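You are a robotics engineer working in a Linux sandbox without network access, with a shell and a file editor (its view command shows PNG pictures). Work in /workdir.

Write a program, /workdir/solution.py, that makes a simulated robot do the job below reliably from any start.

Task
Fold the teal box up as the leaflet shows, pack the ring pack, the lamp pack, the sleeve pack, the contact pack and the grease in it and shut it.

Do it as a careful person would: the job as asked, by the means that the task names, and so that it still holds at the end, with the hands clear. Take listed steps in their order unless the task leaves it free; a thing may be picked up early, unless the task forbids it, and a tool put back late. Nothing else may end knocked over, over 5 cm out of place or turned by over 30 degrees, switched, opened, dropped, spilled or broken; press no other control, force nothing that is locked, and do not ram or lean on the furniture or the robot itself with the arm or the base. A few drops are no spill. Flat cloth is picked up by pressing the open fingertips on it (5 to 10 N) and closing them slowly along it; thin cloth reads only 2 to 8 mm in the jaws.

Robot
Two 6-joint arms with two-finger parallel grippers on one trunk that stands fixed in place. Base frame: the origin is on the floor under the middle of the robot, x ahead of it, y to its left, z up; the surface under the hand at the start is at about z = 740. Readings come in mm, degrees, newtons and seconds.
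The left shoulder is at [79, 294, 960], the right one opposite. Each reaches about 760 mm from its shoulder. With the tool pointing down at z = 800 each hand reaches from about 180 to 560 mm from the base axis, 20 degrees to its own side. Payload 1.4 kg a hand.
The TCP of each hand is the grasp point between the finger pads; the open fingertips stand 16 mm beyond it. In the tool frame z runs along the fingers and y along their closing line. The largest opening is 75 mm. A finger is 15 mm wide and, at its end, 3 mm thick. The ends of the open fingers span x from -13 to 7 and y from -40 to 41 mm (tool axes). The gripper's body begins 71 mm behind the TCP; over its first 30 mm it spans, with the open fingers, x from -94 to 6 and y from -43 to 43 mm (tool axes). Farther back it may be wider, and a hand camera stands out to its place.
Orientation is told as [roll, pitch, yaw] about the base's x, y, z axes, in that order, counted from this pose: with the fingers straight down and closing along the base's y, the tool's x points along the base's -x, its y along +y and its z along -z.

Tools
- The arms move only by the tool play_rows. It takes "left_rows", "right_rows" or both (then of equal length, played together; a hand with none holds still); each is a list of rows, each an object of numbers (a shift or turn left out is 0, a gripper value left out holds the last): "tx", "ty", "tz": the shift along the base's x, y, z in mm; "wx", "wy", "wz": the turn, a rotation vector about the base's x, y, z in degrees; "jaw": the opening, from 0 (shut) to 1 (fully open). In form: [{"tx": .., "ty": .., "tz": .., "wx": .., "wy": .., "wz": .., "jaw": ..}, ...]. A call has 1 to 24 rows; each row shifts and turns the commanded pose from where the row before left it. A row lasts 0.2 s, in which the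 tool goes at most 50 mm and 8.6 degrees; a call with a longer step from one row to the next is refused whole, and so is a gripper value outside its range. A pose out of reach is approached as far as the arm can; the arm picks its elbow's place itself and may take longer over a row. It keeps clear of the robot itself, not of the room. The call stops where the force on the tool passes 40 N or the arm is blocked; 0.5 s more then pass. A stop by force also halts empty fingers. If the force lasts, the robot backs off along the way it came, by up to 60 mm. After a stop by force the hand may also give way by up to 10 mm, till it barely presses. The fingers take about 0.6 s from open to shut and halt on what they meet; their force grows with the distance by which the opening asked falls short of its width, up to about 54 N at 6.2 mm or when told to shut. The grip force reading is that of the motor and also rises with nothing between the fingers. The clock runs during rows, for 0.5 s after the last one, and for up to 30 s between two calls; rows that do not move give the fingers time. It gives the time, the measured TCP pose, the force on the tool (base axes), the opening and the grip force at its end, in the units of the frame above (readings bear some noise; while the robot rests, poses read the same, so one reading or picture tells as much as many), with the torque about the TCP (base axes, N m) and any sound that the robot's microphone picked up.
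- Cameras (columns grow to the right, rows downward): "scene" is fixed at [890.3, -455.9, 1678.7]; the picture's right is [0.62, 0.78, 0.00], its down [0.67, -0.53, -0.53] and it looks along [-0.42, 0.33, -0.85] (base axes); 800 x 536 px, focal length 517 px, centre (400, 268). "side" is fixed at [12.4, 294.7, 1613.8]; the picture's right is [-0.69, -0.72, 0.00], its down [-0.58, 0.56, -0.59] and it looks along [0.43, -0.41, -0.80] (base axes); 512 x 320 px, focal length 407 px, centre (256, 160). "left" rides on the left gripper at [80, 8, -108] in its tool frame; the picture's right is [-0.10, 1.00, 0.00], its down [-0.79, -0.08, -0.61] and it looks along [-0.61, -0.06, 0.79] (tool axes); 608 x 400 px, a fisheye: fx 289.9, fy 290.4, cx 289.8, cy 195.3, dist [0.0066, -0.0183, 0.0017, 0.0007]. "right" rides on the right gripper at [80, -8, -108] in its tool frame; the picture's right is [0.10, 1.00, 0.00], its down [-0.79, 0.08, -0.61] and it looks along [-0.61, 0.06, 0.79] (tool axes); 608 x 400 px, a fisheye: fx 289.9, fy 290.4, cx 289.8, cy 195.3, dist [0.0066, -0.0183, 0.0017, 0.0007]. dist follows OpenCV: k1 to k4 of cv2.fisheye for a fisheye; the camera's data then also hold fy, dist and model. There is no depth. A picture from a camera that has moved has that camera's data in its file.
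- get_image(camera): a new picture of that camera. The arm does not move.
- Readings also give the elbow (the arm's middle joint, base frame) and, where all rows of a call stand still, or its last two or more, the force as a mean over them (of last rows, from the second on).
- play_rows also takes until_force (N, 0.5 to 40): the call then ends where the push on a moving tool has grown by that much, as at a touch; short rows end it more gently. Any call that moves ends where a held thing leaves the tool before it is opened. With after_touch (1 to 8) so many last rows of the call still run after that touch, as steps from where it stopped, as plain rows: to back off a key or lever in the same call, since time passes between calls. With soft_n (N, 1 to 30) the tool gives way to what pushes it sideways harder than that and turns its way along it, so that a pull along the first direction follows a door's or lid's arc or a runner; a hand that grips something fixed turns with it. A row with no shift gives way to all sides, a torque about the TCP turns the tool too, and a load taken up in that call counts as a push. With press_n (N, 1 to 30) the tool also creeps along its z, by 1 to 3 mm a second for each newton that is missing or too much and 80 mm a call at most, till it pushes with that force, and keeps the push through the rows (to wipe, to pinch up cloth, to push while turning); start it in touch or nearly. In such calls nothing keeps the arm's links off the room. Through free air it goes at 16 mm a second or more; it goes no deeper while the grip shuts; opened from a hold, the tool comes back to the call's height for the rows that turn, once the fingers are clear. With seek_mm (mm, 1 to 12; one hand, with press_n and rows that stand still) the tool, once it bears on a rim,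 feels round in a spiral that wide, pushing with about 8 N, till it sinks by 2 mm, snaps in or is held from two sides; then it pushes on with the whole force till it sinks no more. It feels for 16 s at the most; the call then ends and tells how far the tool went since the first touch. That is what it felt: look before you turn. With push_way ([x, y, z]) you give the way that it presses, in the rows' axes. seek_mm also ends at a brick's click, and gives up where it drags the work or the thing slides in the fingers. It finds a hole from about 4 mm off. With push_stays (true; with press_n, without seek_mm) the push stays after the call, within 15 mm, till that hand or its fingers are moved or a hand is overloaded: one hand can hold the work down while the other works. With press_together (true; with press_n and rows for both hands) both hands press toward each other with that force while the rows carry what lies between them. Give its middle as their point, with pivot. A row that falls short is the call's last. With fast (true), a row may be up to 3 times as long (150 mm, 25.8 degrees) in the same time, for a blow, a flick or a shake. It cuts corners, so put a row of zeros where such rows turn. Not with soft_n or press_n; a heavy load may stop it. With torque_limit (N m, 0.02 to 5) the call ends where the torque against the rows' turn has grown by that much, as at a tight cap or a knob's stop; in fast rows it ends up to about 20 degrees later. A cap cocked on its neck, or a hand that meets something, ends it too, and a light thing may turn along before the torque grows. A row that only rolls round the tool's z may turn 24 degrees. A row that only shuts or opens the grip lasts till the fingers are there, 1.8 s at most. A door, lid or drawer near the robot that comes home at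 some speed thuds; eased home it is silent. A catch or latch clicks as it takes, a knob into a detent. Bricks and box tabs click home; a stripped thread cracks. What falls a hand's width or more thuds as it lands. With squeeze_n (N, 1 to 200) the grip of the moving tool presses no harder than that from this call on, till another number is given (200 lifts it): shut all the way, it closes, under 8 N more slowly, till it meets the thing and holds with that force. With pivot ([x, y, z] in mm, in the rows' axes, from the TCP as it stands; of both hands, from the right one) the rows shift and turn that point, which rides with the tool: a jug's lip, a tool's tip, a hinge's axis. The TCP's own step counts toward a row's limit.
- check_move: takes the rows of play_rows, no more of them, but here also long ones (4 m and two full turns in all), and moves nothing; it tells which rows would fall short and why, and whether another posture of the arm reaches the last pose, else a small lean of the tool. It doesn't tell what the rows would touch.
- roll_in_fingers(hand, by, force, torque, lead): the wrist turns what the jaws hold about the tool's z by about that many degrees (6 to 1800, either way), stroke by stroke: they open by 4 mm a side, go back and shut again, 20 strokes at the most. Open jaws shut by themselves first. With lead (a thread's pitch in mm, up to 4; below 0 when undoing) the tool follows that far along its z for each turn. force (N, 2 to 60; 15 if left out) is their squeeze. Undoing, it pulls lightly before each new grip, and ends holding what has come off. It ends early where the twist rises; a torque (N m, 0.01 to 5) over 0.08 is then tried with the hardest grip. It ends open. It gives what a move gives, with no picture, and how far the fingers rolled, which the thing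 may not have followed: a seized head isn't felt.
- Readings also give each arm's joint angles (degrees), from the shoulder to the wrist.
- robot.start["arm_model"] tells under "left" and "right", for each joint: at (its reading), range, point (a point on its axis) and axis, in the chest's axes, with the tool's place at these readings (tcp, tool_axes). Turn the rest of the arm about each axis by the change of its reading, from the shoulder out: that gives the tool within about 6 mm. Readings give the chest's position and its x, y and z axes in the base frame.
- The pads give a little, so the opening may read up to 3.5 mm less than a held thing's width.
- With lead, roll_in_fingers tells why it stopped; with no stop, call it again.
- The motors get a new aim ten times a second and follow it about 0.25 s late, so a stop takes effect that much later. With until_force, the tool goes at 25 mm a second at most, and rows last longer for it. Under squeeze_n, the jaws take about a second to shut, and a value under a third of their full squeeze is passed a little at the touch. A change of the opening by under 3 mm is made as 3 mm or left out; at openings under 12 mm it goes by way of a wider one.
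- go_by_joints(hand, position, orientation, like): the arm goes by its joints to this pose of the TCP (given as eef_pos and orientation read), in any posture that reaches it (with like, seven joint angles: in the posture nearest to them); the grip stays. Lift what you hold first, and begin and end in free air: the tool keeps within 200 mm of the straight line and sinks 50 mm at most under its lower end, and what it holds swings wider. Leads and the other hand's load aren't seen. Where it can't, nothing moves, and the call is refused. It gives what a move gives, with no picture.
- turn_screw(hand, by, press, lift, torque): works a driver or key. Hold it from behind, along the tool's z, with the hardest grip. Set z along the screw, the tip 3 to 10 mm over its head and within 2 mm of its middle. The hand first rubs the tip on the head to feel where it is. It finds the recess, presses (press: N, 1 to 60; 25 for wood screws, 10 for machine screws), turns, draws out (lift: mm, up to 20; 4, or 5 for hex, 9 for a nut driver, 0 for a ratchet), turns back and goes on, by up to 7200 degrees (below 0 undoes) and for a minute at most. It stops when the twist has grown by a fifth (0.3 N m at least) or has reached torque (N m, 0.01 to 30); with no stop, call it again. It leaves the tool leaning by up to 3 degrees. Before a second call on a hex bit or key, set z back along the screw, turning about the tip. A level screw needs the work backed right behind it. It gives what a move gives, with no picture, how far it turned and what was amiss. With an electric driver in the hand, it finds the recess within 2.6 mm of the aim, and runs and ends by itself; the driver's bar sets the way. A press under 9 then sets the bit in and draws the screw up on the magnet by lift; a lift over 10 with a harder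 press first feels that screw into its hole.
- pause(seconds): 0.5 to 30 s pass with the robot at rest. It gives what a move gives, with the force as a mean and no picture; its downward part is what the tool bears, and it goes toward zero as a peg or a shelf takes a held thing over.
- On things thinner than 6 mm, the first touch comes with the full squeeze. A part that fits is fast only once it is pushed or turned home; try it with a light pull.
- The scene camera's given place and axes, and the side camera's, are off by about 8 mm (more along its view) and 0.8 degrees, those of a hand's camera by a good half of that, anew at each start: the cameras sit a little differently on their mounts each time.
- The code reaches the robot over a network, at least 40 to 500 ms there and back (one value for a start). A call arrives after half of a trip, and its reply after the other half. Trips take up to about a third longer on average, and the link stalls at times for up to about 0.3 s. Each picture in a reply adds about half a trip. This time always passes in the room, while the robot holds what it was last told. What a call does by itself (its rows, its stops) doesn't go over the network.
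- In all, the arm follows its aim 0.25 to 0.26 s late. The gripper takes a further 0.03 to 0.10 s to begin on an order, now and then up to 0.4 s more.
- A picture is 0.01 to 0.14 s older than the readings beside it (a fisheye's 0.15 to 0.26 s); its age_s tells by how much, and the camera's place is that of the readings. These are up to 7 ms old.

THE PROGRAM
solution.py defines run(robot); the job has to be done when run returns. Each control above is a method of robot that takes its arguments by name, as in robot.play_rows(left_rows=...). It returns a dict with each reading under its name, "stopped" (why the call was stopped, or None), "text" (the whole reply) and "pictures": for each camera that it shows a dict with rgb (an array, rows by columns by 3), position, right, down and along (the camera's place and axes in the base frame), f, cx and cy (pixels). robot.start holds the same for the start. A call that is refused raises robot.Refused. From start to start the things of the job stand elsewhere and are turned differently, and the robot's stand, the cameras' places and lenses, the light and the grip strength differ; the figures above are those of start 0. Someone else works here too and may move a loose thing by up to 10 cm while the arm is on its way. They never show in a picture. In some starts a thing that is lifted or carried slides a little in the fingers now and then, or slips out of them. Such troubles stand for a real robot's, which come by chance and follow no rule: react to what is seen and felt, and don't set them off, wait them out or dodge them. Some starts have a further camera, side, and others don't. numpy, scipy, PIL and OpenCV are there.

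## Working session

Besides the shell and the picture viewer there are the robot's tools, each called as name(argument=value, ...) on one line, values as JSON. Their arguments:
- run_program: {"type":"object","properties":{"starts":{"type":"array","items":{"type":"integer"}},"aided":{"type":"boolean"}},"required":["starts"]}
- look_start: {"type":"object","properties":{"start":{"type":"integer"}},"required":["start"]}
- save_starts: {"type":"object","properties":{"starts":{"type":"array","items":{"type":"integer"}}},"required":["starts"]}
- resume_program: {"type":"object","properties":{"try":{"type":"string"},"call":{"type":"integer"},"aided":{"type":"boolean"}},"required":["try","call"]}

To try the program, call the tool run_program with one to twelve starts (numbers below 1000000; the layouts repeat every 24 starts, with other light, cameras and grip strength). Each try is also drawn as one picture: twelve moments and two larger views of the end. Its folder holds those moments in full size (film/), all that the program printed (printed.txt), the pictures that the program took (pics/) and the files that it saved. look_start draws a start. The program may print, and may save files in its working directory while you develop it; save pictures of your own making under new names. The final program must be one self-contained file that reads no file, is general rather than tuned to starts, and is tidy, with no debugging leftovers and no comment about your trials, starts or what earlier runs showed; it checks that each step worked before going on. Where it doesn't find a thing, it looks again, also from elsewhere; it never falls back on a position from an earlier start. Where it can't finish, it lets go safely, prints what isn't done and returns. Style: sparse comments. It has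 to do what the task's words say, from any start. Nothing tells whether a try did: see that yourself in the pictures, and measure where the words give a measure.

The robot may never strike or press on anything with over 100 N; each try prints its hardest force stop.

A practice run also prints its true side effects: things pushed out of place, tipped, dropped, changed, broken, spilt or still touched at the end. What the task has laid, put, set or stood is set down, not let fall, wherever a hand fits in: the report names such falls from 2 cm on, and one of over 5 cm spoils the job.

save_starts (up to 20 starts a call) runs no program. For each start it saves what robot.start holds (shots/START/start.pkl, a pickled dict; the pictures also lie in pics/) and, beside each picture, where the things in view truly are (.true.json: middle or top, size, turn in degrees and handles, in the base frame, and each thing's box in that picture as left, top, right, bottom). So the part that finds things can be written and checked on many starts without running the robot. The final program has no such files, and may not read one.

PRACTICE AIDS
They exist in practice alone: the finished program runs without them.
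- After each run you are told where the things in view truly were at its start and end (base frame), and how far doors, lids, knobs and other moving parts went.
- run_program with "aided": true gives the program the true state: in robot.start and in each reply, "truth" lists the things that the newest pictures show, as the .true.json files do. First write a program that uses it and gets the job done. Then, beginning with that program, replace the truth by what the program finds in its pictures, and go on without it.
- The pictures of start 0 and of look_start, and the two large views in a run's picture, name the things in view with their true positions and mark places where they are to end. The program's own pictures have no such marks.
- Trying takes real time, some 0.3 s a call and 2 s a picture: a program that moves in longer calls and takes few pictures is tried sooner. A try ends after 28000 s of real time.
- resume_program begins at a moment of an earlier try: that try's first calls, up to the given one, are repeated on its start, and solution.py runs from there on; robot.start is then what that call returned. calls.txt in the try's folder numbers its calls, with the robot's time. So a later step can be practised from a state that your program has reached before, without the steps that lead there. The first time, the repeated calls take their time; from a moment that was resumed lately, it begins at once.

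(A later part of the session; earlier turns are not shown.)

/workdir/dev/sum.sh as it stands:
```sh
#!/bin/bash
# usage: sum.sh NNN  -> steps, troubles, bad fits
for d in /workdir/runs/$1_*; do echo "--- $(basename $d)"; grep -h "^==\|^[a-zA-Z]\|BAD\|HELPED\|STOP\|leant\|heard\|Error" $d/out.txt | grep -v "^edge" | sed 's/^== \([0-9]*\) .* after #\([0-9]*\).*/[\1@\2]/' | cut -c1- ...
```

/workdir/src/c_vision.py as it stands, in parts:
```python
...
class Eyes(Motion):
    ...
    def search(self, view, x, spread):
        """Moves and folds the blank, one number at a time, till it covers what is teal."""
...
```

run_program(starts=[241,250,254,255,259,264,267,268,270,271], aided=true)

```text
start 241: the program ran to its end; ended at 902 s after 429 calls; force stops 0; side effects: none; picture: runs/079_start241/film.png
truly, at the start (base frame, mm): teal box middle [492.0, -326.0, 741.0], turned -158.0 degrees; ring pack middle [490.0, 82.0, 750.0], turned -93.0 degrees; teal box inside top [493.0, -327.0, 743.0], turned -158.0 degrees; lamp pack middle [319.0, -60.0, 751.0], turned 20.0 degrees; sleeve pack middle [294.0, -198.0, 750.0], turned 125.0 degrees; contact pack middle [575.0, -65.0, 749.0], turned 103.0 degrees; grease middle [383.0, 18.0, 750.0], turned 76.0 degrees; blue patch plug middle [351.0, 425.0, 746.0], turned -78.0 degrees; teal box right front ear middle [331.0, -271.0, 741.0], turned to -0.0 degrees (shut 90.0, open 0.0); blue patch lead middle [255.0, 347.0, 743.0]; purple patch plug middle [341.0, 470.0, 746.0], turned -78.0 degrees; blue patch plug middle [374.0, 314.0, 746.0], turned -78.0 degrees; teal box right side middle [374.0, -375.0, 741.0], turned to 0.0 degrees (shut 90.0, open 0.0); teal box front wall middle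 [449.0, -221.0, 741.0], turned to -0.0 degrees (shut 90.0, open 0.0); teal box wall top middle [438.0, -194.0, 741.0], turned to -0.0 degrees (shut 90.0, open 0.0); teal box inner wall middle [426.0, -166.0, 741.0], turned to -0.0 degrees (shut 90.0, open 0.0)
truly, at the end (base frame, mm): teal box middle [408.0, -29.0, 741.0], turned -151.0 degrees; teal box inside top [408.0, -30.0, 743.0], turned -151.0 degrees; lamp pack middle [390.0, -3.0, 754.0], turned 119.0 degrees; sleeve pack middle [440.0, 31.0, 753.0], turned 119.0 degrees; contact pack middle [341.0, -29.0, 752.0], turned 118.0 degrees; blue patch plug middle [374.0, 314.0, 746.0], turned -78.0 degrees; green patch plug middle [382.0, 268.0, 745.0], turned -78.0 degrees; blue patch lead middle [255.0, 347.0, 743.0]; green patch lead middle [287.0, 190.0, 743.0]; blue patch plug middle [351.0, 425.0, 746.0], turned -78.0 degrees; green patch plug middle [405.0, 156.0, 745.0], turned -78.0 degrees; purple patch plug middle [341.0, 470.0, 746.0], turned -78.0 degrees; teal box wall top middle [368.0, 45.0, 795.0], turned to 82.9 degrees (shut 90.0, open 0.0); teal box left front ear middle [431.0, 79.0, 768.0], turned to 89.6 degrees (shut 90.0, open 0.0); teal box front wall middle [366.0, 48.0, 768.0], turned to 89.5 degrees (shut 90.0, open 0.0); teal box inner wall middle [369.0, 41.0, 769.0], turned to 96.3 degrees (shut 90.0, open 0.0)
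truly, parts that move: teal box right front ear turns from 90 (shut) to 0 (open) degrees: -0 at the start, -25.8 to 139.6 on the way, 89.6 at the end; teal box right side turns from 90 (shut) to 0 (open) degrees: 0 at the start, -0.2 to 147.4 on the way, 89.6 at the end; teal box front wall turns from 90 (shut) to 0 (open) degrees: -0 at the start, -0 to 90.5 on the way, 89.5 at the end; teal box wall top turns from 90 (shut) to 0 (open) degrees: -0 at the start, -0.2 to 97.3 on the way, 82.9 at the end; teal box inner wall turns from 90 (shut) to 0 (open) degrees: -0 at the start, -0 to 109.8 on the way, 96.3 at the end; teal box right back ear turns from 90 (shut) to 0 (open) degrees: 0 at the start, -25.4 to 172 on the way, 94.7 at the end; teal box back wall turns from 90 (shut) to 0 (open) degrees: -0 at the start, -6.8 to 90.6 on the way, 90.6 at the end; teal box right lid wing turns from 90 (shut) to 0 (open) degrees: 0 at the start, 0 to 172 on the way, 100.1 at the end

start 250: the program ran to its end; ended at 783 s after 400 calls; force stops 0; side effects: none; picture: runs/079_start250/film.png
truly, at the start (base frame, mm): teal box middle [486.0, -191.0, 741.0], turned -171.0 degrees; ring pack middle [522.0, 179.0, 750.0], turned -63.0 degrees; teal box inside top [487.0, -193.0, 743.0], turned -171.0 degrees; lamp pack middle [417.0, 151.0, 751.0], turned 20.0 degrees; sleeve pack middle [271.0, -4.0, 750.0], turned 23.0 degrees; contact pack middle [343.0, 77.0, 749.0], turned -116.0 degrees; grease middle [240.0, 95.0, 750.0], turned -71.0 degrees; teal box right front ear middle [343.0, -99.0, 741.0], turned to -0.0 degrees (shut 90.0, open 0.0); teal box right side middle [360.0, -210.0, 741.0], turned to 0.0 degrees (shut 90.0, open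 0.0); teal box inner wall middle [461.0, -20.0, 741.0], turned to -0.0 degrees (shut 90.0, open 0.0); green patch plug middle [369.0, 333.0, 745.0], turned -78.0 degrees; teal box wall top middle [465.0, -49.0, 741.0], turned to -0.0 degrees (shut 90.0, open 0.0); teal box front wall middle [469.0, -79.0, 741.0], turned to -0.0 degrees (shut 90.0, open 0.0); green patch lead middle [252.0, 367.0, 743.0]; teal box right back ear middle [376.0, -321.0, 741.0], turned to 0.0 degrees (shut 90.0, open 0.0); green patch plug middle [346.0, 445.0, 745.0], turned -78.0 degrees
truly, at the end (base frame, mm): teal box middle [403.0, -32.0, 741.0], turned -151.0 degrees; ring pack middle [463.0, -39.0, 753.0], turned -62.0 degrees; lamp pack middle [388.0, -7.0, 754.0], turned -60.0 degrees; sleeve pack middle [436.0, 25.0, 753.0], turned 119.0 degrees; contact pack middle [337.0, -31.0, 752.0], turned 120.0 degrees; green patch plug middle [369.0, 333.0, 745.0], turned -78.0 degrees; green patch lead middle [252.0, 367.0, 743.0]; green patch plug middle [346.0, 445.0, 745.0], turned -78.0 degrees; blue patch plug middle [339.0, 490.0, 746.0], turned -78.0 degrees; teal box left front ear middle [426.0, 76.0, 768.0], turned to 89.6 degrees (shut 90.0, open 0.0); teal box wall top middle [363.0, 41.0, 795.0], turned to 83.4 degrees (shut 90.0, open 0.0); teal box front wall middle [361.0, 44.0, 768.0], turned to 89.5 degrees (shut 90.0, open 0.0); teal box inner wall middle [365.0, 38.0, 769.0], turned to 95.8 degrees (shut 90.0, open 0.0); teal box lid flap middle [367.0, 34.0, 769.0], turned to 86.6 degrees (shut 90.0, open 0.0); blue patch lead middle [220.0, 524.0, 743.0]; teal box right back ear middle [380.0, -139.0, 768.0], turned to 92.4 degrees (shut 90.0, open 0.0)
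truly, parts that move: teal box right front ear turns from 90 (shut) to 0 (open) degrees: -0 at the start, -27.8 to 141.9 on the way, 89.6 at the end; teal box right side turns from 90 (shut) to 0 (open) degrees: 0 at the start, 0 to 147.7 on the way, 89.7 at the end; teal box inner wall turns from 90 (shut) to 0 (open) degrees: -0 at the start, -0.4 to 109.9 on the way, 95.8 at the end; teal box wall top turns from 90 (shut) to 0 (open) degrees: -0 at the start, -0.2 to 98.4 on the way, 83.4 at the end; teal box front wall turns from 90 (shut) to 0 (open) degrees: -0 at the start, -0.3 to 90.6 on the way, 89.5 at the end; teal box right back ear turns from 90 (shut) to 0 (open) degrees: 0 at the start, -26.6 to 172 on the way, 92.4 at the end; teal box right lid wing turns from 90 (shut) to 0 (open) degrees: 0 at the start, 0 to 172 on the way, 99.6 at the end; teal box back wall turns from 90 (shut) to 0 (open) degrees: -0 at the start, -3 to 89.5 on the way, 89.5 at the end

start 254: the program ran to its end; ended at 773 s after 425 calls; force stops 0; side effects: none; picture: runs/079_start254/film.png
truly, at the start (base frame, mm): teal box middle [517.0, -199.0, 741.0], turned 176.0 degrees; ring pack middle [683.0, 53.0, 750.0], turned 177.0 degrees; teal box inside top [517.0, -200.0, 743.0], turned 176.0 degrees; lamp pack middle [401.0, -9.0, 753.0], turned 179.0 degrees; sleeve pack middle [557.0, 163.0, 750.0], turned 120.0 degrees; contact pack middle [461.0, 76.0, 749.0], turned 48.0 degrees; grease middle [344.0, 97.0, 750.0], turned 171.0 degrees; blue patch plug middle [387.0, 531.0, 746.0], turned -78.0 degrees; purple patch plug middle [376.0, 576.0, 746.0], turned -78.0 degrees; blue patch lead middle [290.0, 453.0, 743.0]; teal box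 right front ear middle [397.0, -77.0, 741.0], turned to 0.0 degrees (shut 90.0, open 0.0); teal box right side middle [389.0, -190.0, 741.0], turned to 0.0 degrees (shut 90.0, open 0.0); blue patch plug middle [410.0, 420.0, 746.0], turned -78.0 degrees; green patch plug middle [417.0, 374.0, 745.0], turned -78.0 degrees; teal box right back ear middle [382.0, -302.0, 741.0], turned to 0.0 degrees (shut 90.0, open 0.0); green patch lead middle [323.0, 297.0, 743.0]
truly, at the end (base frame, mm): teal box middle [412.0, -31.0, 741.0], turned -149.0 degrees; ring pack middle [474.0, -40.0, 753.0], turned 124.0 degrees; teal box inside top [413.0, -33.0, 743.0], turned -149.0 degrees; lamp pack middle [396.0, -3.0, 754.0], turned 122.0 degrees; sleeve pack middle [443.0, 24.0, 753.0], turned 124.0 degrees; contact pack middle [343.0, -31.0, 752.0], turned -58.0 degrees; grease middle [390.0, -82.0, 754.0], turned -52.0 degrees; green patch lead middle [323.0, 297.0, 743.0]; green patch plug middle [417.0, 374.0, 745.0], turned -78.0 degrees; green patch plug middle [440.0, 263.0, 745.0], turned -78.0 degrees; blue patch plug middle [410.0, 420.0, 746.0], turned -78.0 degrees; blue patch lead middle [290.0, 453.0, 743.0]; teal box left front ear middle [431.0, 78.0, 768.0], turned to 89.6 degrees (shut 90.0, open 0.0); teal box wall top middle [369.0, 40.0, 795.0], turned to 82.6 degrees (shut 90.0, open 0.0); teal box front wall middle [367.0, 43.0, 768.0], turned to 89.5 degrees (shut 90.0, open 0.0); teal box inner wall middle [371.0, 37.0, 769.0], turned to 96.6 degrees (shut 90.0, open 0.0)
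truly, parts that move: teal box right front ear turns from 90 (shut) to 0 (open) degrees: 0 at the start, -28.6 to 137.6 on the way, 89.6 at the end; teal box right side turns from 90 (shut) to 0 (open) degrees: 0 at the start, -0.2 to 148.4 on the way, 89.7 at the end; teal box right back ear turns from 90 (shut) to 0 (open) degrees: 0 at the start, -28 to 172 on the way, 92.6 at the end; teal box right lid wing turns from 90 (shut) to 0 (open) degrees: 0 at the start, 0 to 172 on the way, 97.6 at the end; teal box back wall turns from 90 (shut) to 0 (open) degrees: -0 at the start, -2.7 to 87.3 on the way, 87.3 at the end; teal box lid turns from 90 (shut) to 0 (open) degrees: 0 at the start, -1.6 to 93.4 on the way, 93.4 at the end; teal box inner wall turns from 90 (shut) to 0 (open) degrees: 0 at the start, 0 to 110 on the way, 96.6 at the end; teal box front wall turns from 90 (shut) to 0 (open) degrees: -0 at the start, -0.2 to 90.5 on the way, 89.5 at the end

start 255: the program ran to its end; ended at 224 s after 140 calls; force stops 0; side effects: none; picture: runs/079_start255/film.png
truly, at the start (base frame, mm): teal box middle [499.0, -259.0, 741.0], turned -180.0 degrees; ring pack middle [597.0, -6.0, 750.0], turned 24.0 degrees; teal box inside top [499.0, -261.0, 743.0], turned -180.0 degrees; lamp pack middle [647.0, 90.0, 751.0], turned 167.0 degrees; sleeve pack middle [483.0, 88.0, 750.0], turned 42.0 degrees; contact pack middle [269.0, 0.0, 749.0], turned 45.0 degrees; grease middle [314.0, 134.0, 750.0], turned 101.0 degrees; teal box right front ear middle [370.0, -147.0, 741.0], turned to -0.0 degrees (shut 90.0, open 0.0); teal box right side middle [371.0, -260.0, 741.0], turned to 0.0 degrees (shut 90.0, open 0.0); green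 patch plug middle [405.0, 227.0, 745.0], turned -78.0 degrees; green patch lead middle [287.0, 261.0, 743.0]; teal box front wall middle [498.0, -146.0, 741.0], turned to -0.0 degrees (shut 90.0, open 0.0); teal box wall top middle [498.0, -116.0, 741.0], turned to -0.0 degrees (shut 90.0, open 0.0); teal box inner wall middle [498.0, -86.0, 741.0], turned to -0.0 degrees (shut 90.0, open 0.0); teal box right back ear middle [372.0, -373.0, 741.0], turned to 0.0 degrees (shut 90.0, open 0.0); green patch plug middle [382.0, 339.0, 745.0], turned -78.0 degrees
truly, at the end (base frame, mm): teal box middle [499.0, -259.0, 741.0], turned -180.0 degrees; ring pack middle [597.0, -6.0, 750.0], turned 24.0 degrees; teal box inside top [499.0, -261.0, 743.0], turned -180.0 degrees; lamp pack middle [647.0, 90.0, 751.0], turned 167.0 degrees; sleeve pack middle [507.0, 119.0, 750.0], turned -22.0 degrees; contact pack middle [269.0, 0.0, 749.0], turned 45.0 degrees; grease middle [336.0, 170.0, 751.0], turned 15.0 degrees; green patch plug middle [382.0, 339.0, 745.0], turned -78.0 degrees; green patch lead middle [287.0, 261.0, 743.0]; teal box right back ear middle [372.0, -373.0, 741.0], turned to 0.0 degrees (shut 90.0, open 0.0); blue patch plug middle [374.0, 384.0, 746.0], turned -78.0 degrees; green patch plug middle [405.0, 227.0, 745.0], turned -78.0 degrees; teal box right lid wing middle [383.0, -485.0, 741.0], turned to 0.0 degrees (shut 90.0, open 0.0); blue patch lead middle [255.0, 418.0, 743.0]; teal box right side middle [371.0, -260.0, 741.0], turned to 0.0 degrees (shut 90.0, open 0.0); blue patch plug middle [351.0, 496.0, 746.0], turned -78.0 degrees
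truly, parts that move: teal box right front ear turns from 90 (shut) to 0 (open) degrees: -0 at the start, -0 to -0 on the way, -0 at the end; teal box right side turns from 90 (shut) to 0 (open) degrees: 0 at the start, 0 to 0 on the way, 0 at the end; teal box front wall turns from 90 (shut) to 0 (open) degrees: -0 at the start, -0 to -0 on the way, -0 at the end; teal box wall top turns from 90 (shut) to 0 (open) degrees: -0 at the start, -0 to -0 on the way, -0 at the end; teal box inner wall turns from 90 (shut) to 0 (open) degrees: -0 at the start, -0 to -0 on the way, -0 at the end; teal box right back ear turns from 90 (shut) to 0 (open) degrees: 0 at the start, 0 to 0 on the way, 0 at the end; teal box right lid wing turns from 90 (shut) to 0 (open) degrees: 0 at the start, 0 to 0 on the way, 0 at the end; teal box back wall turns from 90 (shut) to 0 (open) degrees: -0 at the start, -0 to -0 on the way, -0 at the end

start 259: the program ran to its end; ended at 1179 s after 575 calls; force stops 0; side effects: none; picture: runs/079_start259/film.png
truly, at the start (base frame, mm): teal box middle [499.0, -243.0, 741.0], turned -171.0 degrees; ring pack middle [547.0, 10.0, 750.0], turned -5.0 degrees; teal box inside top [499.0, -245.0, 743.0], turned -171.0 degrees; lamp pack middle [668.0, 81.0, 751.0], turned -96.0 degrees; sleeve pack middle [580.0, 156.0, 750.0], turned -138.0 degrees; contact pack middle [395.0, -5.0, 749.0], turned -141.0 degrees; grease middle [442.0, 129.0, 750.0], turned -89.0 degrees; teal box right front ear middle [355.0, -153.0, 741.0], turned to -0.0 degrees (shut 90.0, open 0.0); blue patch lead middle [255.0, 418.0, 743.0]; teal box right side middle [373.0, -264.0, 741.0], turned to 0.0 degrees (shut 90.0, open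 0.0); blue patch plug middle [351.0, 496.0, 746.0], turned -78.0 degrees; purple patch plug middle [341.0, 541.0, 746.0], turned -78.0 degrees; blue patch plug middle [374.0, 384.0, 746.0], turned -78.0 degrees; teal box wall top middle [476.0, -102.0, 741.0], turned to -0.0 degrees (shut 90.0, open 0.0); teal box front wall middle [481.0, -132.0, 741.0], turned to -0.0 degrees (shut 90.0, open 0.0); teal box inner wall middle [472.0, -73.0, 741.0], turned to -0.0 degrees (shut 90.0, open 0.0)
truly, at the end (base frame, mm): teal box middle [403.0, -20.0, 741.0], turned -151.0 degrees; ring pack middle [467.0, -30.0, 753.0], turned -61.0 degrees; teal box inside top [404.0, -22.0, 743.0], turned -151.0 degrees; lamp pack middle [388.0, 8.0, 754.0], turned 118.0 degrees; sleeve pack middle [439.0, 35.0, 753.0], turned 118.0 degrees; contact pack middle [339.0, -17.0, 752.0], turned 119.0 degrees; grease middle [327.0, 165.0, 751.0], turned 165.0 degrees; green patch lead middle [287.0, 261.0, 743.0]; green patch plug middle [382.0, 339.0, 745.0], turned -78.0 degrees; blue patch plug middle [374.0, 384.0, 746.0], turned -78.0 degrees; green patch plug middle [405.0, 227.0, 745.0], turned -78.0 degrees; teal box right lid wing middle [405.0, -221.0, 847.0], turned to 98.5 degrees (shut 90.0, open 0.0); blue patch lead middle [255.0, 418.0, 743.0]; blue patch plug middle [351.0, 496.0, 746.0], turned -78.0 degrees; teal box lid flap middle [519.0, -233.0, 905.0], turned to 66.2 degrees (shut 90.0, open 0.0); teal box wall top middle [363.0, 53.0, 795.0], turned to 86.6 degrees (shut 90.0, open 0.0)
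truly, parts that move: teal box right front ear turns from 90 (shut) to 0 (open) degrees: -0 at the start, -30.3 to 138.9 on the way, 89.6 at the end; teal box right side turns from 90 (shut) to 0 (open) degrees: 0 at the start, 0 to 148.8 on the way, 89.1 at the end; teal box wall top turns from 90 (shut) to 0 (open) degrees: -0 at the start, -0.2 to 98.4 on the way, 86.6 at the end; teal box front wall turns from 90 (shut) to 0 (open) degrees: -0 at the start, -0.3 to 90.6 on the way, 89.5 at the end; teal box inner wall turns from 90 (shut) to 0 (open) degrees: -0 at the start, -0 to 107.9 on the way, 92.6 at the end; teal box right back ear turns from 90 (shut) to 0 (open) degrees: 0 at the start, -29.2 to 172 on the way, 94.7 at the end; teal box right lid wing turns from 90 (shut) to 0 (open) degrees: 0 at the start, 0 to 172 on the way, 98.5 at the end; teal box back wall turns from 90 (shut) to 0 (open) degrees: -0 at the start, -7.8 to 39.3 on the way, 39.2 at the end

start 264: the program ran to its end; ended at 835 s after 410 calls; force stops 0; side effects: none; picture: runs/079_start264/film.png
truly, at the start (base frame, mm): teal box middle [465.0, -137.0, 741.0], turned -149.0 degrees; ring pack middle [296.0, 226.0, 750.0], turned 136.0 degrees; teal box inside top [465.0, -139.0, 743.0], turned -149.0 degrees; lamp pack middle [571.0, 108.0, 751.0], turned -140.0 degrees; sleeve pack middle [414.0, 221.0, 750.0], turned -38.0 degrees; contact pack middle [291.0, 35.0, 749.0], turned 37.0 degrees; grease middle [317.0, 124.0, 750.0], turned 35.0 degrees; teal box right front ear middle [297.0, -107.0, 741.0], turned to -0.0 degrees (shut 90.0, open 0.0); teal box front wall middle [406.0, -40.0, 741.0], turned to -0.0 degrees (shut 90.0,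 open 0.0); teal box right side middle [355.0, -203.0, 741.0], turned to 0.0 degrees (shut 90.0, open 0.0); teal box wall top middle [391.0, -15.0, 741.0], turned to -0.0 degrees (shut 90.0, open 0.0); teal box inner wall middle [376.0, 10.0, 741.0], turned to -0.0 degrees (shut 90.0, open 0.0); teal box right back ear middle [413.0, -300.0, 741.0], turned to 0.0 degrees (shut 90.0, open 0.0); green patch plug middle [369.0, 333.0, 745.0], turned -78.0 degrees; teal box left front ear middle [516.0, 25.0, 741.0], turned to -0.0 degrees (shut 90.0, open 0.0); green patch lead middle [252.0, 367.0, 743.0]
truly, at the end (base frame, mm): teal box middle [411.0, -22.0, 741.0], turned -151.0 degrees; ring pack middle [475.0, -31.0, 753.0], turned 124.0 degrees; teal box inside top [412.0, -24.0, 743.0], turned -151.0 degrees; lamp pack middle [399.0, 2.0, 754.0], turned 118.0 degrees; sleeve pack middle [447.0, 35.0, 753.0], turned -61.0 degrees; contact pack middle [346.0, -19.0, 752.0], turned 119.0 degrees; grease middle [390.0, -76.0, 754.0], turned 174.0 degrees; green patch plug middle [369.0, 333.0, 745.0], turned -78.0 degrees; green patch lead middle [252.0, 367.0, 743.0]; green patch plug middle [346.0, 445.0, 745.0], turned -78.0 degrees; teal box wall top middle [371.0, 51.0, 795.0], turned to 81.4 degrees (shut 90.0, open 0.0); teal box left front ear middle [435.0, 86.0, 768.0], turned to 89.6 degrees (shut 90.0, open 0.0); teal box front wall middle [369.0, 54.0, 768.0], turned to 89.5 degrees (shut 90.0, open 0.0); teal box inner wall middle [373.0, 48.0, 769.0], turned to 97.7 degrees (shut 90.0, open 0.0); teal box lid flap middle [375.0, 44.0, 770.0], turned to 86.9 degrees (shut 90.0, open 0.0); blue patch lead middle [220.0, 524.0, 743.0]
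truly, parts that move: teal box right front ear turns from 90 (shut) to 0 (open) degrees: -0 at the start, -22.5 to 137.5 on the way, 89.6 at the end; teal box front wall turns from 90 (shut) to 0 (open) degrees: -0 at the start, -0.3 to 90.5 on the way, 89.5 at the end; teal box right side turns from 90 (shut) to 0 (open) degrees: 0 at the start, 0 to 145.8 on the way, 89.6 at the end; teal box wall top turns from 90 (shut) to 0 (open) degrees: -0 at the start, -0.2 to 97.6 on the way, 81.4 at the end; teal box inner wall turns from 90 (shut) to 0 (open) degrees: -0 at the start, -0 to 109.9 on the way, 97.7 at the end; teal box right back ear turns from 90 (shut) to 0 (open) degrees: 0 at the start, -21 to 172 on the way, 92.1 at the end; teal box left front ear turns from 90 (shut) to 0 (open) degrees: -0 at the start, -2.5 to 117.2 on the way, 89.6 at the end; teal box back wall turns from 90 (shut) to 0 (open) degrees: -0 at the start, -6.6 to 90.6 on the way, 89.6 at the end

start 267: the program ran to its end; ended at 860 s after 413 calls; force stops 0; side effects: none; picture: runs/079_start267/film.png
truly, at the start (base frame, mm): teal box middle [510.0, -198.0, 741.0], turned 171.0 degrees; ring pack middle [358.0, 11.0, 750.0], turned 146.0 degrees; teal box inside top [510.0, -199.0, 743.0], turned 171.0 degrees; lamp pack middle [629.0, 75.0, 751.0], turned 150.0 degrees; sleeve pack middle [364.0, 187.0, 750.0], turned 18.0 degrees; contact pack middle [528.0, 150.0, 749.0], turned 20.0 degrees; grease middle [388.0, 98.0, 750.0], turned -79.0 degrees; blue patch lead middle [290.0, 524.0, 743.0]; blue patch plug middle [410.0, 490.0, 746.0], turned -78.0 degrees; blue patch plug middle [387.0, 602.0, 746.0], turned -78.0 degrees; green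 patch plug middle [417.0, 445.0, 745.0], turned -78.0 degrees; purple patch plug middle [376.0, 647.0, 746.0], turned -78.0 degrees; green patch lead middle [323.0, 367.0, 743.0]; teal box right side middle [384.0, -177.0, 741.0], turned to 0.0 degrees (shut 90.0, open 0.0); teal box right front ear middle [403.0, -66.0, 741.0], turned to -0.0 degrees (shut 90.0, open 0.0); green patch plug middle [440.0, 333.0, 745.0], turned -78.0 degrees
truly, at the end (base frame, mm): teal box middle [401.0, -32.0, 741.0], turned -152.0 degrees; ring pack middle [461.0, -43.0, 753.0], turned 117.0 degrees; teal box inside top [401.0, -33.0, 743.0], turned -152.0 degrees; lamp pack middle [390.0, -7.0, 754.0], turned 118.0 degrees; sleeve pack middle [434.0, 28.0, 753.0], turned -62.0 degrees; contact pack middle [335.0, -27.0, 752.0], turned -63.0 degrees; grease middle [381.0, -87.0, 754.0], turned 62.0 degrees; green patch lead middle [323.0, 367.0, 743.0]; green patch plug middle [440.0, 333.0, 745.0], turned -78.0 degrees; green patch plug middle [417.0, 445.0, 745.0], turned -78.0 degrees; blue patch plug middle [410.0, 490.0, 746.0], turned -78.0 degrees; teal box wall top middle [362.0, 42.0, 795.0], turned to 82.0 degrees (shut 90.0, open 0.0); teal box left front ear middle [426.0, 76.0, 768.0], turned to 89.6 degrees (shut 90.0, open 0.0); blue patch lead middle [290.0, 524.0, 743.0]; teal box front wall middle [360.0, 45.0, 768.0], turned to 89.5 degrees (shut 90.0, open 0.0); teal box inner wall middle [364.0, 39.0, 769.0], turned to 97.1 degrees (shut 90.0, open 0.0)
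truly, parts that move: teal box right side turns from 90 (shut) to 0 (open) degrees: 0 at the start, -0.4 to 148 on the way, 89.6 at the end; teal box right front ear turns from 90 (shut) to 0 (open) degrees: -0 at the start, -27.8 to 137 on the way, 89.6 at the end; teal box right back ear turns from 90 (shut) to 0 (open) degrees: 0 at the start, -27.5 to 172 on the way, 94.3 at the end; teal box right lid wing turns from 90 (shut) to 0 (open) degrees: 0 at the start, 0 to 172 on the way, 98.2 at the end; teal box back wall turns from 90 (shut) to 0 (open) degrees: -0 at the start, -2.7 to 90.6 on the way, 89.5 at the end; teal box lid turns from 90 (shut) to 0 (open) degrees: 0 at the start, -0.9 to 93.2 on the way, 93.2 at the end; teal box lid flap turns from 90 (shut) to 0 (open) degrees: 0 at the start, 0 to 132.9 on the way, 86.7 at the end; teal box inner wall turns from 90 (shut) to 0 (open) degrees: -0 at the start, -0 to 109.5 on the way, 97.1 at the end

start 268: the program ran to its end; ended at 747 s after 414 calls; force stops 0; side effects: none; picture: runs/079_start268/film.png
truly, at the start (base frame, mm): teal box middle [544.0, -224.0, 741.0], turned 170.0 degrees; ring pack middle [470.0, 199.0, 750.0], turned -7.0 degrees; teal box inside top [544.0, -226.0, 743.0], turned 170.0 degrees; lamp pack middle [321.0, 186.0, 751.0], turned -155.0 degrees; sleeve pack middle [352.0, 17.0, 750.0], turned -120.0 degrees; contact pack middle [481.0, 57.0, 749.0], turned 138.0 degrees; grease middle [588.0, 247.0, 750.0], turned 46.0 degrees; teal box right side middle [418.0, -201.0, 741.0], turned to 0.0 degrees (shut 90.0, open 0.0); teal box right front ear middle [438.0, -90.0, 741.0], turned to -0.0 degrees (shut 90.0, open 0.0); teal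 box right back ear middle [398.0, -312.0, 741.0], turned to 0.0 degrees (shut 90.0, open 0.0); teal box front wall middle [564.0, -112.0, 741.0], turned to -0.0 degrees (shut 90.0, open 0.0); teal box wall top middle [569.0, -83.0, 741.0], turned to -0.0 degrees (shut 90.0, open 0.0); teal box inner wall middle [574.0, -54.0, 741.0], turned to -0.0 degrees (shut 90.0, open 0.0); green patch lead middle [323.0, 367.0, 743.0]; green patch plug middle [440.0, 333.0, 745.0], turned -78.0 degrees; teal box back wall middle [524.0, -335.0, 741.0], turned to -0.0 degrees (shut 90.0, open 0.0)
truly, at the end (base frame, mm): teal box middle [421.0, -20.0, 741.0], turned -152.0 degrees; ring pack middle [480.0, -28.0, 753.0], turned -62.0 degrees; teal box inside top [422.0, -22.0, 743.0], turned -152.0 degrees; lamp pack middle [401.0, 9.0, 754.0], turned 120.0 degrees; sleeve pack middle [451.0, 36.0, 753.0], turned 119.0 degrees; grease middle [402.0, -81.0, 754.0], turned -35.0 degrees; green patch lead middle [323.0, 367.0, 743.0]; green patch plug middle [440.0, 333.0, 745.0], turned -78.0 degrees; green patch plug middle [417.0, 445.0, 745.0], turned -78.0 degrees; blue patch plug middle [410.0, 490.0, 746.0], turned -78.0 degrees; teal box wall top middle [381.0, 53.0, 795.0], turned to 84.2 degrees (shut 90.0, open 0.0); teal box left front ear middle [445.0, 87.0, 768.0], turned to 89.6 degrees (shut 90.0, open 0.0); teal box front wall middle [379.0, 56.0, 768.0], turned to 89.5 degrees (shut 90.0, open 0.0); blue patch lead middle [290.0, 524.0, 743.0]; teal box inner wall middle [383.0, 50.0, 769.0], turned to 95.0 degrees (shut 90.0, open 0.0); teal box lid flap middle [385.0, 46.0, 767.0], turned to 85.6 degrees (shut 90.0, open 0.0)
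truly, parts that move: teal box right side turns from 90 (shut) to 0 (open) degrees: 0 at the start, 0 to 145.9 on the way, 89.7 at the end; teal box right front ear turns from 90 (shut) to 0 (open) degrees: -0 at the start, -22.9 to 139.8 on the way, 89.6 at the end; teal box right back ear turns from 90 (shut) to 0 (open) degrees: 0 at the start, -21.6 to 172 on the way, 90.2 at the end; teal box front wall turns from 90 (shut) to 0 (open) degrees: -0 at the start, -0.4 to 90.5 on the way, 89.5 at the end; teal box wall top turns from 90 (shut) to 0 (open) degrees: -0 at the start, -0.2 to 97.8 on the way, 84.2 at the end; teal box inner wall turns from 90 (shut) to 0 (open) degrees: -0 at the start, -0 to 109.9 on the way, 95 at the end; teal box back wall turns from 90 (shut) to 0 (open) degrees: -0 at the start, -4.6 to 90.6 on the way, 88.2 at the end; teal box right lid wing turns from 90 (shut) to 0 (open) degrees: 0 at the start, 0 to 172 on the way, 98.7 at the end

start 270: the program ran to its end; ended at 913 s after 446 calls; force stops 0; side effects: none; picture: runs/079_start270/film.png
truly, at the start (base frame, mm): teal box middle [528.0, -286.0, 741.0], turned 162.0 degrees; ring pack middle [369.0, -65.0, 750.0], turned 51.0 degrees; teal box inside top [528.0, -287.0, 743.0], turned 162.0 degrees; lamp pack middle [593.0, -9.0, 751.0], turned -178.0 degrees; sleeve pack middle [512.0, 82.0, 750.0], turned -125.0 degrees; contact pack middle [311.0, 108.0, 749.0], turned 90.0 degrees; grease middle [466.0, -10.0, 750.0], turned 24.0 degrees; green patch lead middle [323.0, 226.0, 743.0]; green patch plug middle [440.0, 192.0, 745.0], turned -78.0 degrees; teal box right side middle [406.0, -246.0, 741.0], turned to 0.0 degrees (shut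 90.0, open 0.0); teal box right front ear middle [441.0, -139.0, 741.0], turned to -0.0 degrees (shut 90.0, open 0.0); teal box right back ear middle [372.0, -354.0, 741.0], turned to 0.0 degrees (shut 90.0, open 0.0); green patch plug middle [417.0, 303.0, 745.0], turned -78.0 degrees; teal box front wall middle [563.0, -178.0, 741.0], turned to -0.0 degrees (shut 90.0, open 0.0); blue patch plug middle [410.0, 349.0, 746.0], turned -78.0 degrees; teal box back wall middle [494.0, -393.0, 741.0], turned to -0.0 degrees (shut 90.0, open 0.0)
truly, at the end (base frame, mm): teal box middle [411.0, -32.0, 741.0], turned -149.0 degrees; ring pack middle [475.0, -41.0, 753.0], turned -60.0 degrees; teal box inside top [412.0, -33.0, 743.0], turned -149.0 degrees; contact pack middle [346.0, -31.0, 752.0], turned 122.0 degrees; grease middle [394.0, -88.0, 754.0], turned -92.0 degrees; green patch lead middle [323.0, 226.0, 743.0]; green patch plug middle [417.0, 303.0, 745.0], turned -78.0 degrees; blue patch plug middle [410.0, 349.0, 746.0], turned -78.0 degrees; blue patch lead middle [290.0, 383.0, 743.0]; green patch plug middle [440.0, 192.0, 745.0], turned -78.0 degrees; blue patch plug middle [387.0, 461.0, 746.0], turned -78.0 degrees; purple patch plug middle [376.0, 505.0, 746.0], turned -78.0 degrees; teal box left front ear middle [431.0, 77.0, 768.0], turned to 89.6 degrees (shut 90.0, open 0.0); teal box wall top middle [368.0, 40.0, 795.0], turned to 84.6 degrees (shut 90.0, open 0.0); teal box front wall middle [367.0, 43.0, 768.0], turned to 89.5 degrees (shut 90.0, open 0.0); teal box inner wall middle [370.0, 37.0, 769.0], turned to 94.6 degrees (shut 90.0, open 0.0)
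truly, parts that move: teal box right side turns from 90 (shut) to 0 (open) degrees: 0 at the start, -0.1 to 148.6 on the way, 89.6 at the end; teal box right front ear turns from 90 (shut) to 0 (open) degrees: -0 at the start, -29.6 to 140.1 on the way, 89.6 at the end; teal box right back ear turns from 90 (shut) to 0 (open) degrees: 0 at the start, -28.6 to 172 on the way, 94.6 at the end; teal box front wall turns from 90 (shut) to 0 (open) degrees: -0 at the start, -0.2 to 90.5 on the way, 89.5 at the end; teal box back wall turns from 90 (shut) to 0 (open) degrees: -0 at the start, -2.6 to 89.6 on the way, 89.6 at the end; teal box right lid wing turns from 90 (shut) to 0 (open) degrees: 0 at the start, 0 to 172 on the way, 97.7 at the end; teal box lid turns from 90 (shut) to 0 (open) degrees: 0 at the start, -3.3 to 93.1 on the way, 93.1 at the end; teal box lid flap turns from 90 (shut) to 0 (open) degrees: 0 at the start, 0 to 133.3 on the way, 86.7 at the end

start 271: the program ran to its end; ended at 670 s after 371 calls; force stops 0; side effects: none; picture: runs/079_start271/film.png
truly, at the start (base frame, mm): teal box middle [504.0, -145.0, 741.0], turned 171.0 degrees; ring pack middle [630.0, 179.0, 750.0], turned 137.0 degrees; teal box inside top [504.0, -147.0, 743.0], turned 171.0 degrees; lamp pack middle [548.0, 314.0, 751.0], turned -74.0 degrees; sleeve pack middle [408.0, 271.0, 750.0], turned -46.0 degrees; contact pack middle [353.0, 197.0, 749.0], turned -17.0 degrees; grease middle [313.0, 89.0, 750.0], turned -116.0 degrees; teal box right side middle [377.0, -125.0, 741.0], turned to 0.0 degrees (shut 90.0, open 0.0); teal box right front ear middle [395.0, -14.0, 741.0], turned to -0.0 degrees (shut 90.0, open 0.0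); teal box right back ear middle [360.0, -237.0, 741.0], turned to 0.0 degrees (shut 90.0, open 0.0); green patch plug middle [405.0, 369.0, 745.0], turned -78.0 degrees; green patch lead middle [287.0, 403.0, 743.0]; teal box front wall middle [521.0, -33.0, 741.0], turned to -0.0 degrees (shut 90.0, open 0.0); teal box inner wall middle [531.0, 26.0, 741.0], turned to -0.0 degrees (shut 90.0, open 0.0); teal box wall top middle [526.0, -3.0, 741.0], turned to -0.0 degrees (shut 90.0, open 0.0); teal box back wall middle [487.0, -257.0, 741.0], turned to -0.0 degrees (shut 90.0, open 0.0)
truly, at the end (base frame, mm): teal box middle [416.0, -26.0, 741.0], turned -149.0 degrees; ring pack middle [480.0, -32.0, 753.0], turned 122.0 degrees; teal box inside top [417.0, -27.0, 743.0], turned -149.0 degrees; lamp pack middle [399.0, 0.0, 754.0], turned -58.0 degrees; sleeve pack middle [450.0, 34.0, 753.0], turned -58.0 degrees; contact pack middle [355.0, -30.0, 752.0], turned -58.0 degrees; grease middle [402.0, -82.0, 754.0], turned 30.0 degrees; green patch plug middle [405.0, 369.0, 745.0], turned -78.0 degrees; green patch lead middle [287.0, 403.0, 743.0]; green patch plug middle [382.0, 480.0, 745.0], turned -78.0 degrees; teal box left front ear middle [435.0, 83.0, 768.0], turned to 89.6 degrees (shut 90.0, open 0.0); teal box wall top middle [373.0, 45.0, 795.0], turned to 80.6 degrees (shut 90.0, open 0.0); blue patch plug middle [374.0, 526.0, 746.0], turned -78.0 degrees; teal box front wall middle [371.0, 48.0, 768.0], turned to 89.5 degrees (shut 90.0, open 0.0); teal box inner wall middle [375.0, 42.0, 770.0], turned to 98.5 degrees (shut 90.0, open 0.0); teal box lid flap middle [377.0, 38.0, 769.0], turned to 86.7 degrees (shut 90.0, open 0.0)
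truly, parts that move: teal box right side turns from 90 (shut) to 0 (open) degrees: 0 at the start, 0 to 147.6 on the way, 89.7 at the end; teal box right front ear turns from 90 (shut) to 0 (open) degrees: -0 at the start, -27 to 140 on the way, 89.6 at the end; teal box right back ear turns from 90 (shut) to 0 (open) degrees: 0 at the start, -26.2 to 172 on the way, 93.7 at the end; teal box front wall turns from 90 (shut) to 0 (open) degrees: -0 at the start, -0.1 to 90.6 on the way, 89.5 at the end; teal box inner wall turns from 90 (shut) to 0 (open) degrees: -0 at the start, -0 to 109.8 on the way, 98.5 at the end; teal box wall top turns from 90 (shut) to 0 (open) degrees: -0 at the start, -0.1 to 97.6 on the way, 80.6 at the end; teal box back wall turns from 90 (shut) to 0 (open) degrees: -0 at the start, -2.6 to 90 on the way, 90 at the end; teal box right lid wing turns from 90 (shut) to 0 (open) degrees: 0 at the start, 0 to 172 on the way, 98.4 at the end
```

```bash
cd /workdir && dev/sum.sh 079 170 | sed 's/\[[0-9]*@[0-9]*\] //g' | cut -c1-1500
```

```text
--- 079_start241
#206 turn_inner_wall_down t=451 STOP stopped in row 3 (left hand): the held thing left the tool; the comman l[28 -71 27] e[-2 7 19] F[-1 2 1] o35/2 | I=43 #215 press_tabs t=472 ['heard: click, click'] l[-68 -85 63] e[2 -2 -13] F[1 0 15] o9/10 | 400,-87,205 T=81 I=100 DONE real 56.02035415172577 
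--- 079_start250
#187 press_tabs t=384 ['heard: click, click'] l[-70 -85 67] e[1 -1 -9] F[1 -1 16] o9/9 | 399,-87,205 I=100 T=81 B=0 DONE real 50.87454579671224 
--- 079_start254
#193 press_tabs t=362 ['heard: click, click'] l[-72 -86 67] e[-1 -3 -8] F[1 1 14] o9/8 | 399,-86,205 t1 z744 I=100 T=80 DONE real 49.34148504336675 
--- 079_start255
clearing the table: a pose was out of reach clearing the table: a pose was out of reach clearing the table: a pose was out of reach clearing the table: a pose was out of reach clearing the table: a pose was out of reach Not done: clearing the table (it failed every time), and all that comes after it. 
--- 079_start259
#187 turn_inner_wall_down t=414 STOP stopped in row 3 (left hand): the held thing left the tool; the comman l[33 -72 37] e[3 6 29] F[-1 3 0] o33/4 | I=32 LFe=90 #196 press_tabs t=435 ['heard: click, click'] l[-69 -83 64] e[1 0 -12] F[1 0 16] o9/8 | 401,-87,205 t2 z744 T=80 I=100 packing the grease: the grease could not be picked up packing the grease: the grease could not be picked up packing the grease: the grease could not be picked up Not done: packing the grease (it failed every time), and all that comes after it. 
--- 079_start264
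#178 press_tabs t=385 ['heard: click, click'] l[-68 -86 64] e[3 -3 -12] F[0 2 13] o10/5 | 398,-83,205 t2 z746 T=80 I=100 FAULT tuck DONE real 53.54904367129008 
--- 079_start267
FAULT spring rolling the front wall over: injected #200 press_tabs t=425 ['heard: click, click'] l[-65 -89 65] e[6 -5 -11] F[-2 0 15] o9/10 | 396,-84,207 I=100 L=89 T=81 DONE real 53.47739777167638 
--- 079_start268
#183 press_tabs t=354 ['heard: click, click'] l[-70 -85 64] e[1 -2 -11] F[2 -2 12] o9/9 | 401,-83,205 t1 z744 T=80 I=100 B=0 L=89 FAULT tuck DONE real 49.139438299338025 
--- 079_start270
#236 press_tabs t=488 ['heard: click, click'] l[-68 -87 66] e[2 -4 -9] F[0 1 14] o9/10 | 397,-88,205 t2 z746 I=99 T=81 DONE real 56.0891561905543 
--- 079_start271
#157 press_tabs t=303 ['heard: click, click'] l[-69 -87 65] e[2 -4 -11] F[1 1 13] o9/10 | 398,-86,205 t2 z745 I=100 T=80 DONE real 45.48687342802683 
```

```bash
cd /workdir && sed -n '1,60p' runs/079_start255/out.txt | grep -v "fit " | tail -32 | cut -c1-260; echo; sed -n '/^== 21/,$p' runs/079_start259/out.txt | head -50 | cut -c1-200
```

```text
#23 carry_to t=37 l[160 -433 33] e[1 0 1] F[1 -1 1] o48/16 | gr=334,170,778t1
#24 carry_to t=39 l[159 -431 5] e[-1 2 1] F[-1 -1 5] o48/17 | gr=336,170,751
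#25 carry_to t=42 l[159 -432 101] e[0 -1 -4] F[3 -1 -2] o58/0 | 
#26 take_up t=44 l[14 -351 92] e[0 -1 2] F[7 -5 -1] o75/0 | 
#27 take_up t=46 l[13 -350 41] e[-1 0 3] F[-1 0 1] o75/0 | 
  find sleeve pack (array([481.,  88.,  43.]), array([-2,  0,  1]))
#29 take_up t=48 l[14 -349 38] e[-1 0 4] F[0 0 2] o75/0 | 
#30 take_up t=49 l[14 -349 16] e[-1 0 0] F[-1 0 3] o75/0 | 
#31 take_up t=50 l[14 -349 6] e[0 1 -1] F[2 -1 2] o75/0 | 
#32 take_up t=54 l[15 -350 3] e[1 0 -4] F[0 -1 0] o35/17 | sl=482,89,750
#33 carry_to t=56 l[18 -351 40] e[3 -1 -5] F[-3 1 -3] o35/17 | sl=479,90,786t1
#34 carry_to t=58 l[-8 -382 38] e[2 -1 -4] F[-5 3 -1] o35/16 | sl=504,120,784t1
#35 carry_to t=59 l[-9 -381 32] e[0 0 3] F[2 -1 1] o35/17 | sl=506,119,780t1
#36 carry_to t=60 l[-11 -381 3] e[-1 0 1] F[4 -2 1] o35/17 | sl=507,119,750t1
#37 carry_to t=63 l[-10 -381 96] e[0 -1 -9] F[-6 2 -1] o45/0 | sl=507,119,750
#38 take_up t=66 l[230 -269 87] e[0 -2 -3] F[-4 5 0] o75/0 | 
#39 take_up t=68 l[229 -268 40] e[0 -1 2] F[1 -1 0] o75/0 | 
  find contact pack (array([263.,  -2.,  46.]), array([-6, -2,  1]))
#41 take_up t=70 l[233 -265 34] e[0 -3 0] F[0 -1 0] o75/0 | 
#42 take_up t=71 ["left hand out of reach, approached as far as the arm can: row 1 (row 1: the arm would meet the robot's body; s"] l[233 -265 34] e[-1 -3 18] F[0 -2 1] o75/0 | 
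clearing the table: a pose was out of reach
#43 let_go t=72 l[233 -265 34] e[0 0 0] F[1 -2 0] o75/0 | 
#44 let_go t=74 l[229 -270 105] e[2 1 -5] F[-1 2 -2] o75/0 | 
#45 let_go t=75 r[199 156 189] e[0 0 0] F[2 0 0] o75/0 | 
#46 let_go t=77 r[199 156 189] e[0 0 0] F[2 -1 0] o75/0 | 
#47 park t=80 l[164 -560 187] e[1 3 -3] F[-1 1 -1] o75/0 | 
#48 restate t=81 | 
#49 park t=82 r[199 157 189] e[-2 0 -1] F[-1 0 0] o75/0 | 
#50 restate t=83 | 
#51 look t=85 r[72 123 176] e[2 0 1] F[0 0 1] o75/0 | 
#53 park t=86 r[200 158 190] e[-1 1 0] F[-5 1 1] o75/0 | 
#54 look t=90 l[89 -132 179] e[0 0 4] F[0 0 1] o75/0 | 

== 21 packing the grease after #393 real 52
#394 look t=852 l[25 -107 168] e[1 0 -7] F[0 1 0] o75/0 | 
 fit left ok 192/15 e[1. -0.9 -0.2] T:71/87 I:101/93
#396 take_up t=856 l[-19 -198 83] e[2 1 -7] F[-3 5 -1] o75/0 | 
#397 take_up t=858 l[-21 -197 35] e[0 2 -3] F[0 1 1] o75/0 | 
  find grease NONE
#399 rise t=860 l[-22 -198 101] e[-1 -1 -9] F[1 1 -2] o75/0 | 
#400 hunt t=864 l[-22 -199 171] e[-2 -1 -4] F[0 1 0] o75/0 | 
  find grease (array([327., 167.,   5.]), array([0, 2, 0]))
#402 take_up t=868 l[-24 -202 84] e[-1 0 -6] F[-1 1 1] o75/0 | 
#403 take_up t=870 l[-24 -199 34] e[-2 3 -4] F[0 -1 0] o75/0 | 
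  find grease NONE
#405 rise t=872 l[-25 -200 103] e[-1 -1 -7] F[1 -1 -3] o75/0 | 
#406 hunt t=876 l[-26 -202 171] e[-3 -1 -4] F[0 -1 0] o75/0 | 
  find grease (array([327., 168.,  65.]), array([0, 3, 0]))
#408 take_up t=880 l[-23 -203 83] e[1 -1 -7] F[2 -5 -1] o75/0 | 
#409 take_up t=882 l[-24 -201 35] e[0 1 -3] F[0 0 0] o75/0 | 
  find grease NONE
#411 rise t=884 l[-24 -201 103] e[0 0 -7] F[1 0 -2] o75/0 | 
#412 hunt t=887 l[-26 -201 170] e[-2 0 -5] F[1 -1 0] o75/0 | 
  find grease (array([327., 168.,  20.]), array([0, 3, 0]))
#414 take_up t=891 l[-24 -204 84] e[0 -2 -6] F[-1 1 0] o75/0 | 
#415 take_up t=893 l[-26 -201 36] e[-2 1 -2] F[0 0 0] o75/0 | 
  find grease NONE
#417 rise t=895 l[-27 -201 102] e[-1 0 -8] F[0 0 -2] o75/0 | 
#418 hunt t=899 l[-26 -202 171] e[-3 -1 -4] F[0 0 0] o75/0 | 
  find grease (array([327., 167.,  95.]), array([0, 2, 0]))
#420 take_up t=903 l[-24 -201 85] e[-1 1 -5] F[-2 4 0] o75/0 | 
#421 take_up t=905 l[-26 -201 35] e[-3 0 -3] F[0 -1 1] o75/0 | 
  find grease NONE
#423 rise t=907 l[-27 -203 103] e[-1 -2 -7] F[0 1 -2] o75/0 | 
#424 hunt t=911 l[-26 -201 171] e[-2 0 -4] F[1 -1 0] o75/0 | 
  find grease (array([327., 168.,  95.]), array([0, 3, 0]))
#426 take_up t=914 l[-24 -202 85] e[-1 1 -5] F[-2 5 -1] o75/0 | 
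#427 take_up t=916 l[-24 -202 34] e[-1 1 -4] F[1 -1 0] o75/0 | 
  find grease NONE
#429 rise t=918 l[-23 -201 101] e[1 0 -9] F[-1 0 -2] o75/0 | 
#430 hunt t=922 l[-26 -201 170] e[-2 1 -5] F[0 -1 0] o75/0 | 
  find grease (array([327., 168.,  20.]), array([0, 3, 0]))
#432 take_up t=926 l[-23 -202 84] e[0 0 -6] F[-1 2 -1] o75/0 | 
#433 take_up t=928 l[-23 -200 33] e[1 2 -5] F[0 -1 2] o75/0 | 
  find grease NONE
#435 rise t=930 l[-23 -201 103] e[0 -1 -7] F[-1 1 -3] o75/0 | 
#436 hunt t=934 l[-26 -202 170] e[-2 0 -5] F[2 -1 0] o75/0 | 
  find grease (array([327., 168.,  50.]), array([0, 3, 0]))
packing the grease: the grease could not be picked up
#438 let_go t=936 l[-27 -201 168] e[-1 1 -2] F[-1 1 1] o75/0 | 
#439 let_go t=937 l[-28 -200 165] e[-1 1 -3] F[1 0 1] o75/0 | 
#440 let_go t=938 r[284 300 187] e[0 0 -1] F[1 0 0] o0/42 | 
#441 let_go t=940 r[284 300 187] e[0 0 0] F[0 0 0] o0/43 | 
```

```bash
cd /workdir && cat > dev/jumps.py <<'EOF'
import re,glob,sys,numpy as np
for f in sorted(sum((glob.glob(f'/workdir/runs/{r}_*/out.txt') for r in sys.argv[1:]),[])):
    box=None; it={}; step=''; prev=''
    for l in open(f):
        if l.startswith('=='): step=l.split()[1]
        if not l.startswith('#'): continue
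        fn=l.split()[1]; m=re.search(r'\| (-?\d+),(-?\d+),(\d+)',l)
        if m:
            b=np.array(m.groups(),float)
            if box is not None and (np.hypot(*(b-box)[:2])>16 or abs(b[2]-box[2])>7) and fn not in('bring','slide','bend','twist','crack') : print(f.split('/')[3],'step',step,l.split()[0],fn,'after',prev,box,b)
            box=b
        for n,x,y,z in re.findall(r'(ri|la|sl|co|gr)=(-?\d+),(-?\d+),(\d+)',l):
            p=np.array([x,y,z],float)
            if n in it and np.hypot(*(p-it[n])[:2])>16 and fn not in('carry_to','fetch','shut','tuck') and it[n][2]<760 and 'i' in os.environ.get('W','') if (os:=__import__('os')) else 0: print('   ',f.split('/')[3],'step',step,l.split()[0],fn,n,it[n],p)
            it[n]=p
        prev=fn
EOF
W=i python3 dev/jumps.py 075 076 077 079 | cut -c1-150 | head -70
```

```text
    075_start12 step 21 #367 take_up la [690. 242. 751.] [687. 267. 751.]
076_start0 step 22 #436 park after shut [403. -30. 209.] [376. -79. 198.]
    076_start0 step 22 #436 park ri [465. -36. 753.] [436. -96. 753.]
    076_start0 step 22 #436 park gr [388. -87. 754.] [ 350. -132.  754.]
    076_start0 step 22 #436 park sl [436.  27. 753.] [420. -28. 753.]
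    076_start0 step 22 #436 park co [341. -29. 752.] [316. -66. 752.]
    076_start0 step 22 #436 park la [393.  -6. 754.] [371. -53. 754.]
    076_start13 step 1 #15 take_up sl [419. 131. 750.] [335. 153. 750.]
076_start18 step 10 #197 take_wall after take_wall [ 438. -211.  190.] [ 455. -240.  189.]
076_start18 step 10 #198 take_wall after take_wall [ 455. -240.  189.] [ 465. -269.  190.]
    076_start21 step 1 #39 take_up co [551.  87. 749.] [472. 109. 749.]
076_start22 step 10 #186 take_wall after take_wall [ 432. -203.  189.] [ 444. -226.  188.]
    076_start5 step 17 #318 take_up ri [459. 217. 750.] [428. 157. 750.]
077_start0 step 22 #408 shut after shut [403.  -3. 209.] [384.  25. 208.]
077_start0 step 22 #410 shut after shut [384.  25. 208.] [379.  44. 208.]
077_start0 step 22 #412 shut after shut [379.  44. 208.] [366.  72. 208.]
077_start0 step 22 #413 shut after shut [366.  72. 208.] [357.  96. 206.]
077_start0 step 22 #433 shut after shut [357.  93. 206.] [366. 112. 210.]
077_start0 step 22 #434 shut after shut [366. 112. 210.] [351. 125. 207.]
077_start0 step 22 #435 shut after shut [351. 125. 207.] [337. 151. 205.]
077_start0 step 22 #437 shut after shut [337. 151. 205.] [333. 169. 205.]
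077_start0 step 22 #439 shut after shut [333. 169. 205.] [322. 204. 204.]
077_start0 step 22 #440 shut after shut [322. 204. 204.] [320. 220. 200.]
    077_start11 step 1 #27 take_up gr [475.  40. 750.] [422. 100. 751.]
    077_start17 step 1 #55 take_up ri [599. 109. 750.] [615.  92. 750.]
    077_start17 step 1 #55 take_up sl [562. 149. 750.] [575. 135. 750.]
    077_start17 step 1 #56 take_up sl [575. 135. 750.] [551. 158. 750.]
    077_start19 step 1 #39 take_up co [395.  -5. 749.] [448.  37. 749.]
077_start22 step 22 #410 shut after shut [413. -16. 213.] [402.  -2. 212.]
077_start22 step 22 #411 shut after shut [402.  -2. 212.] [384.  20. 210.]
077_start22 step 22 #415 shut after shut [375.  36. 210.] [367.  50. 211.]
077_start22 step 22 #416 shut after shut [367.  50. 211.] [355.  73. 209.]
077_start22 step 22 #432 shut after shut [352.  79. 208.] [359.  94. 211.]
077_start22 step 22 #433 shut after shut [359.  94. 211.] [345. 107. 210.]
077_start22 step 22 #434 shut after shut [345. 107. 210.] [326. 132. 209.]
077_start22 step 22 #439 shut after shut [312. 165. 207.] [305. 181. 206.]
    077_start9 step 17 #274 take_up ri [521. 155. 750.] [527.  99. 750.]
    079_start254 step 1 #28 take_up co [461.  76. 749.] [437. 159. 749.]
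    079_start259 step 1 #27 take_up ri [547.  10. 750.] [645.   4. 750.]
```

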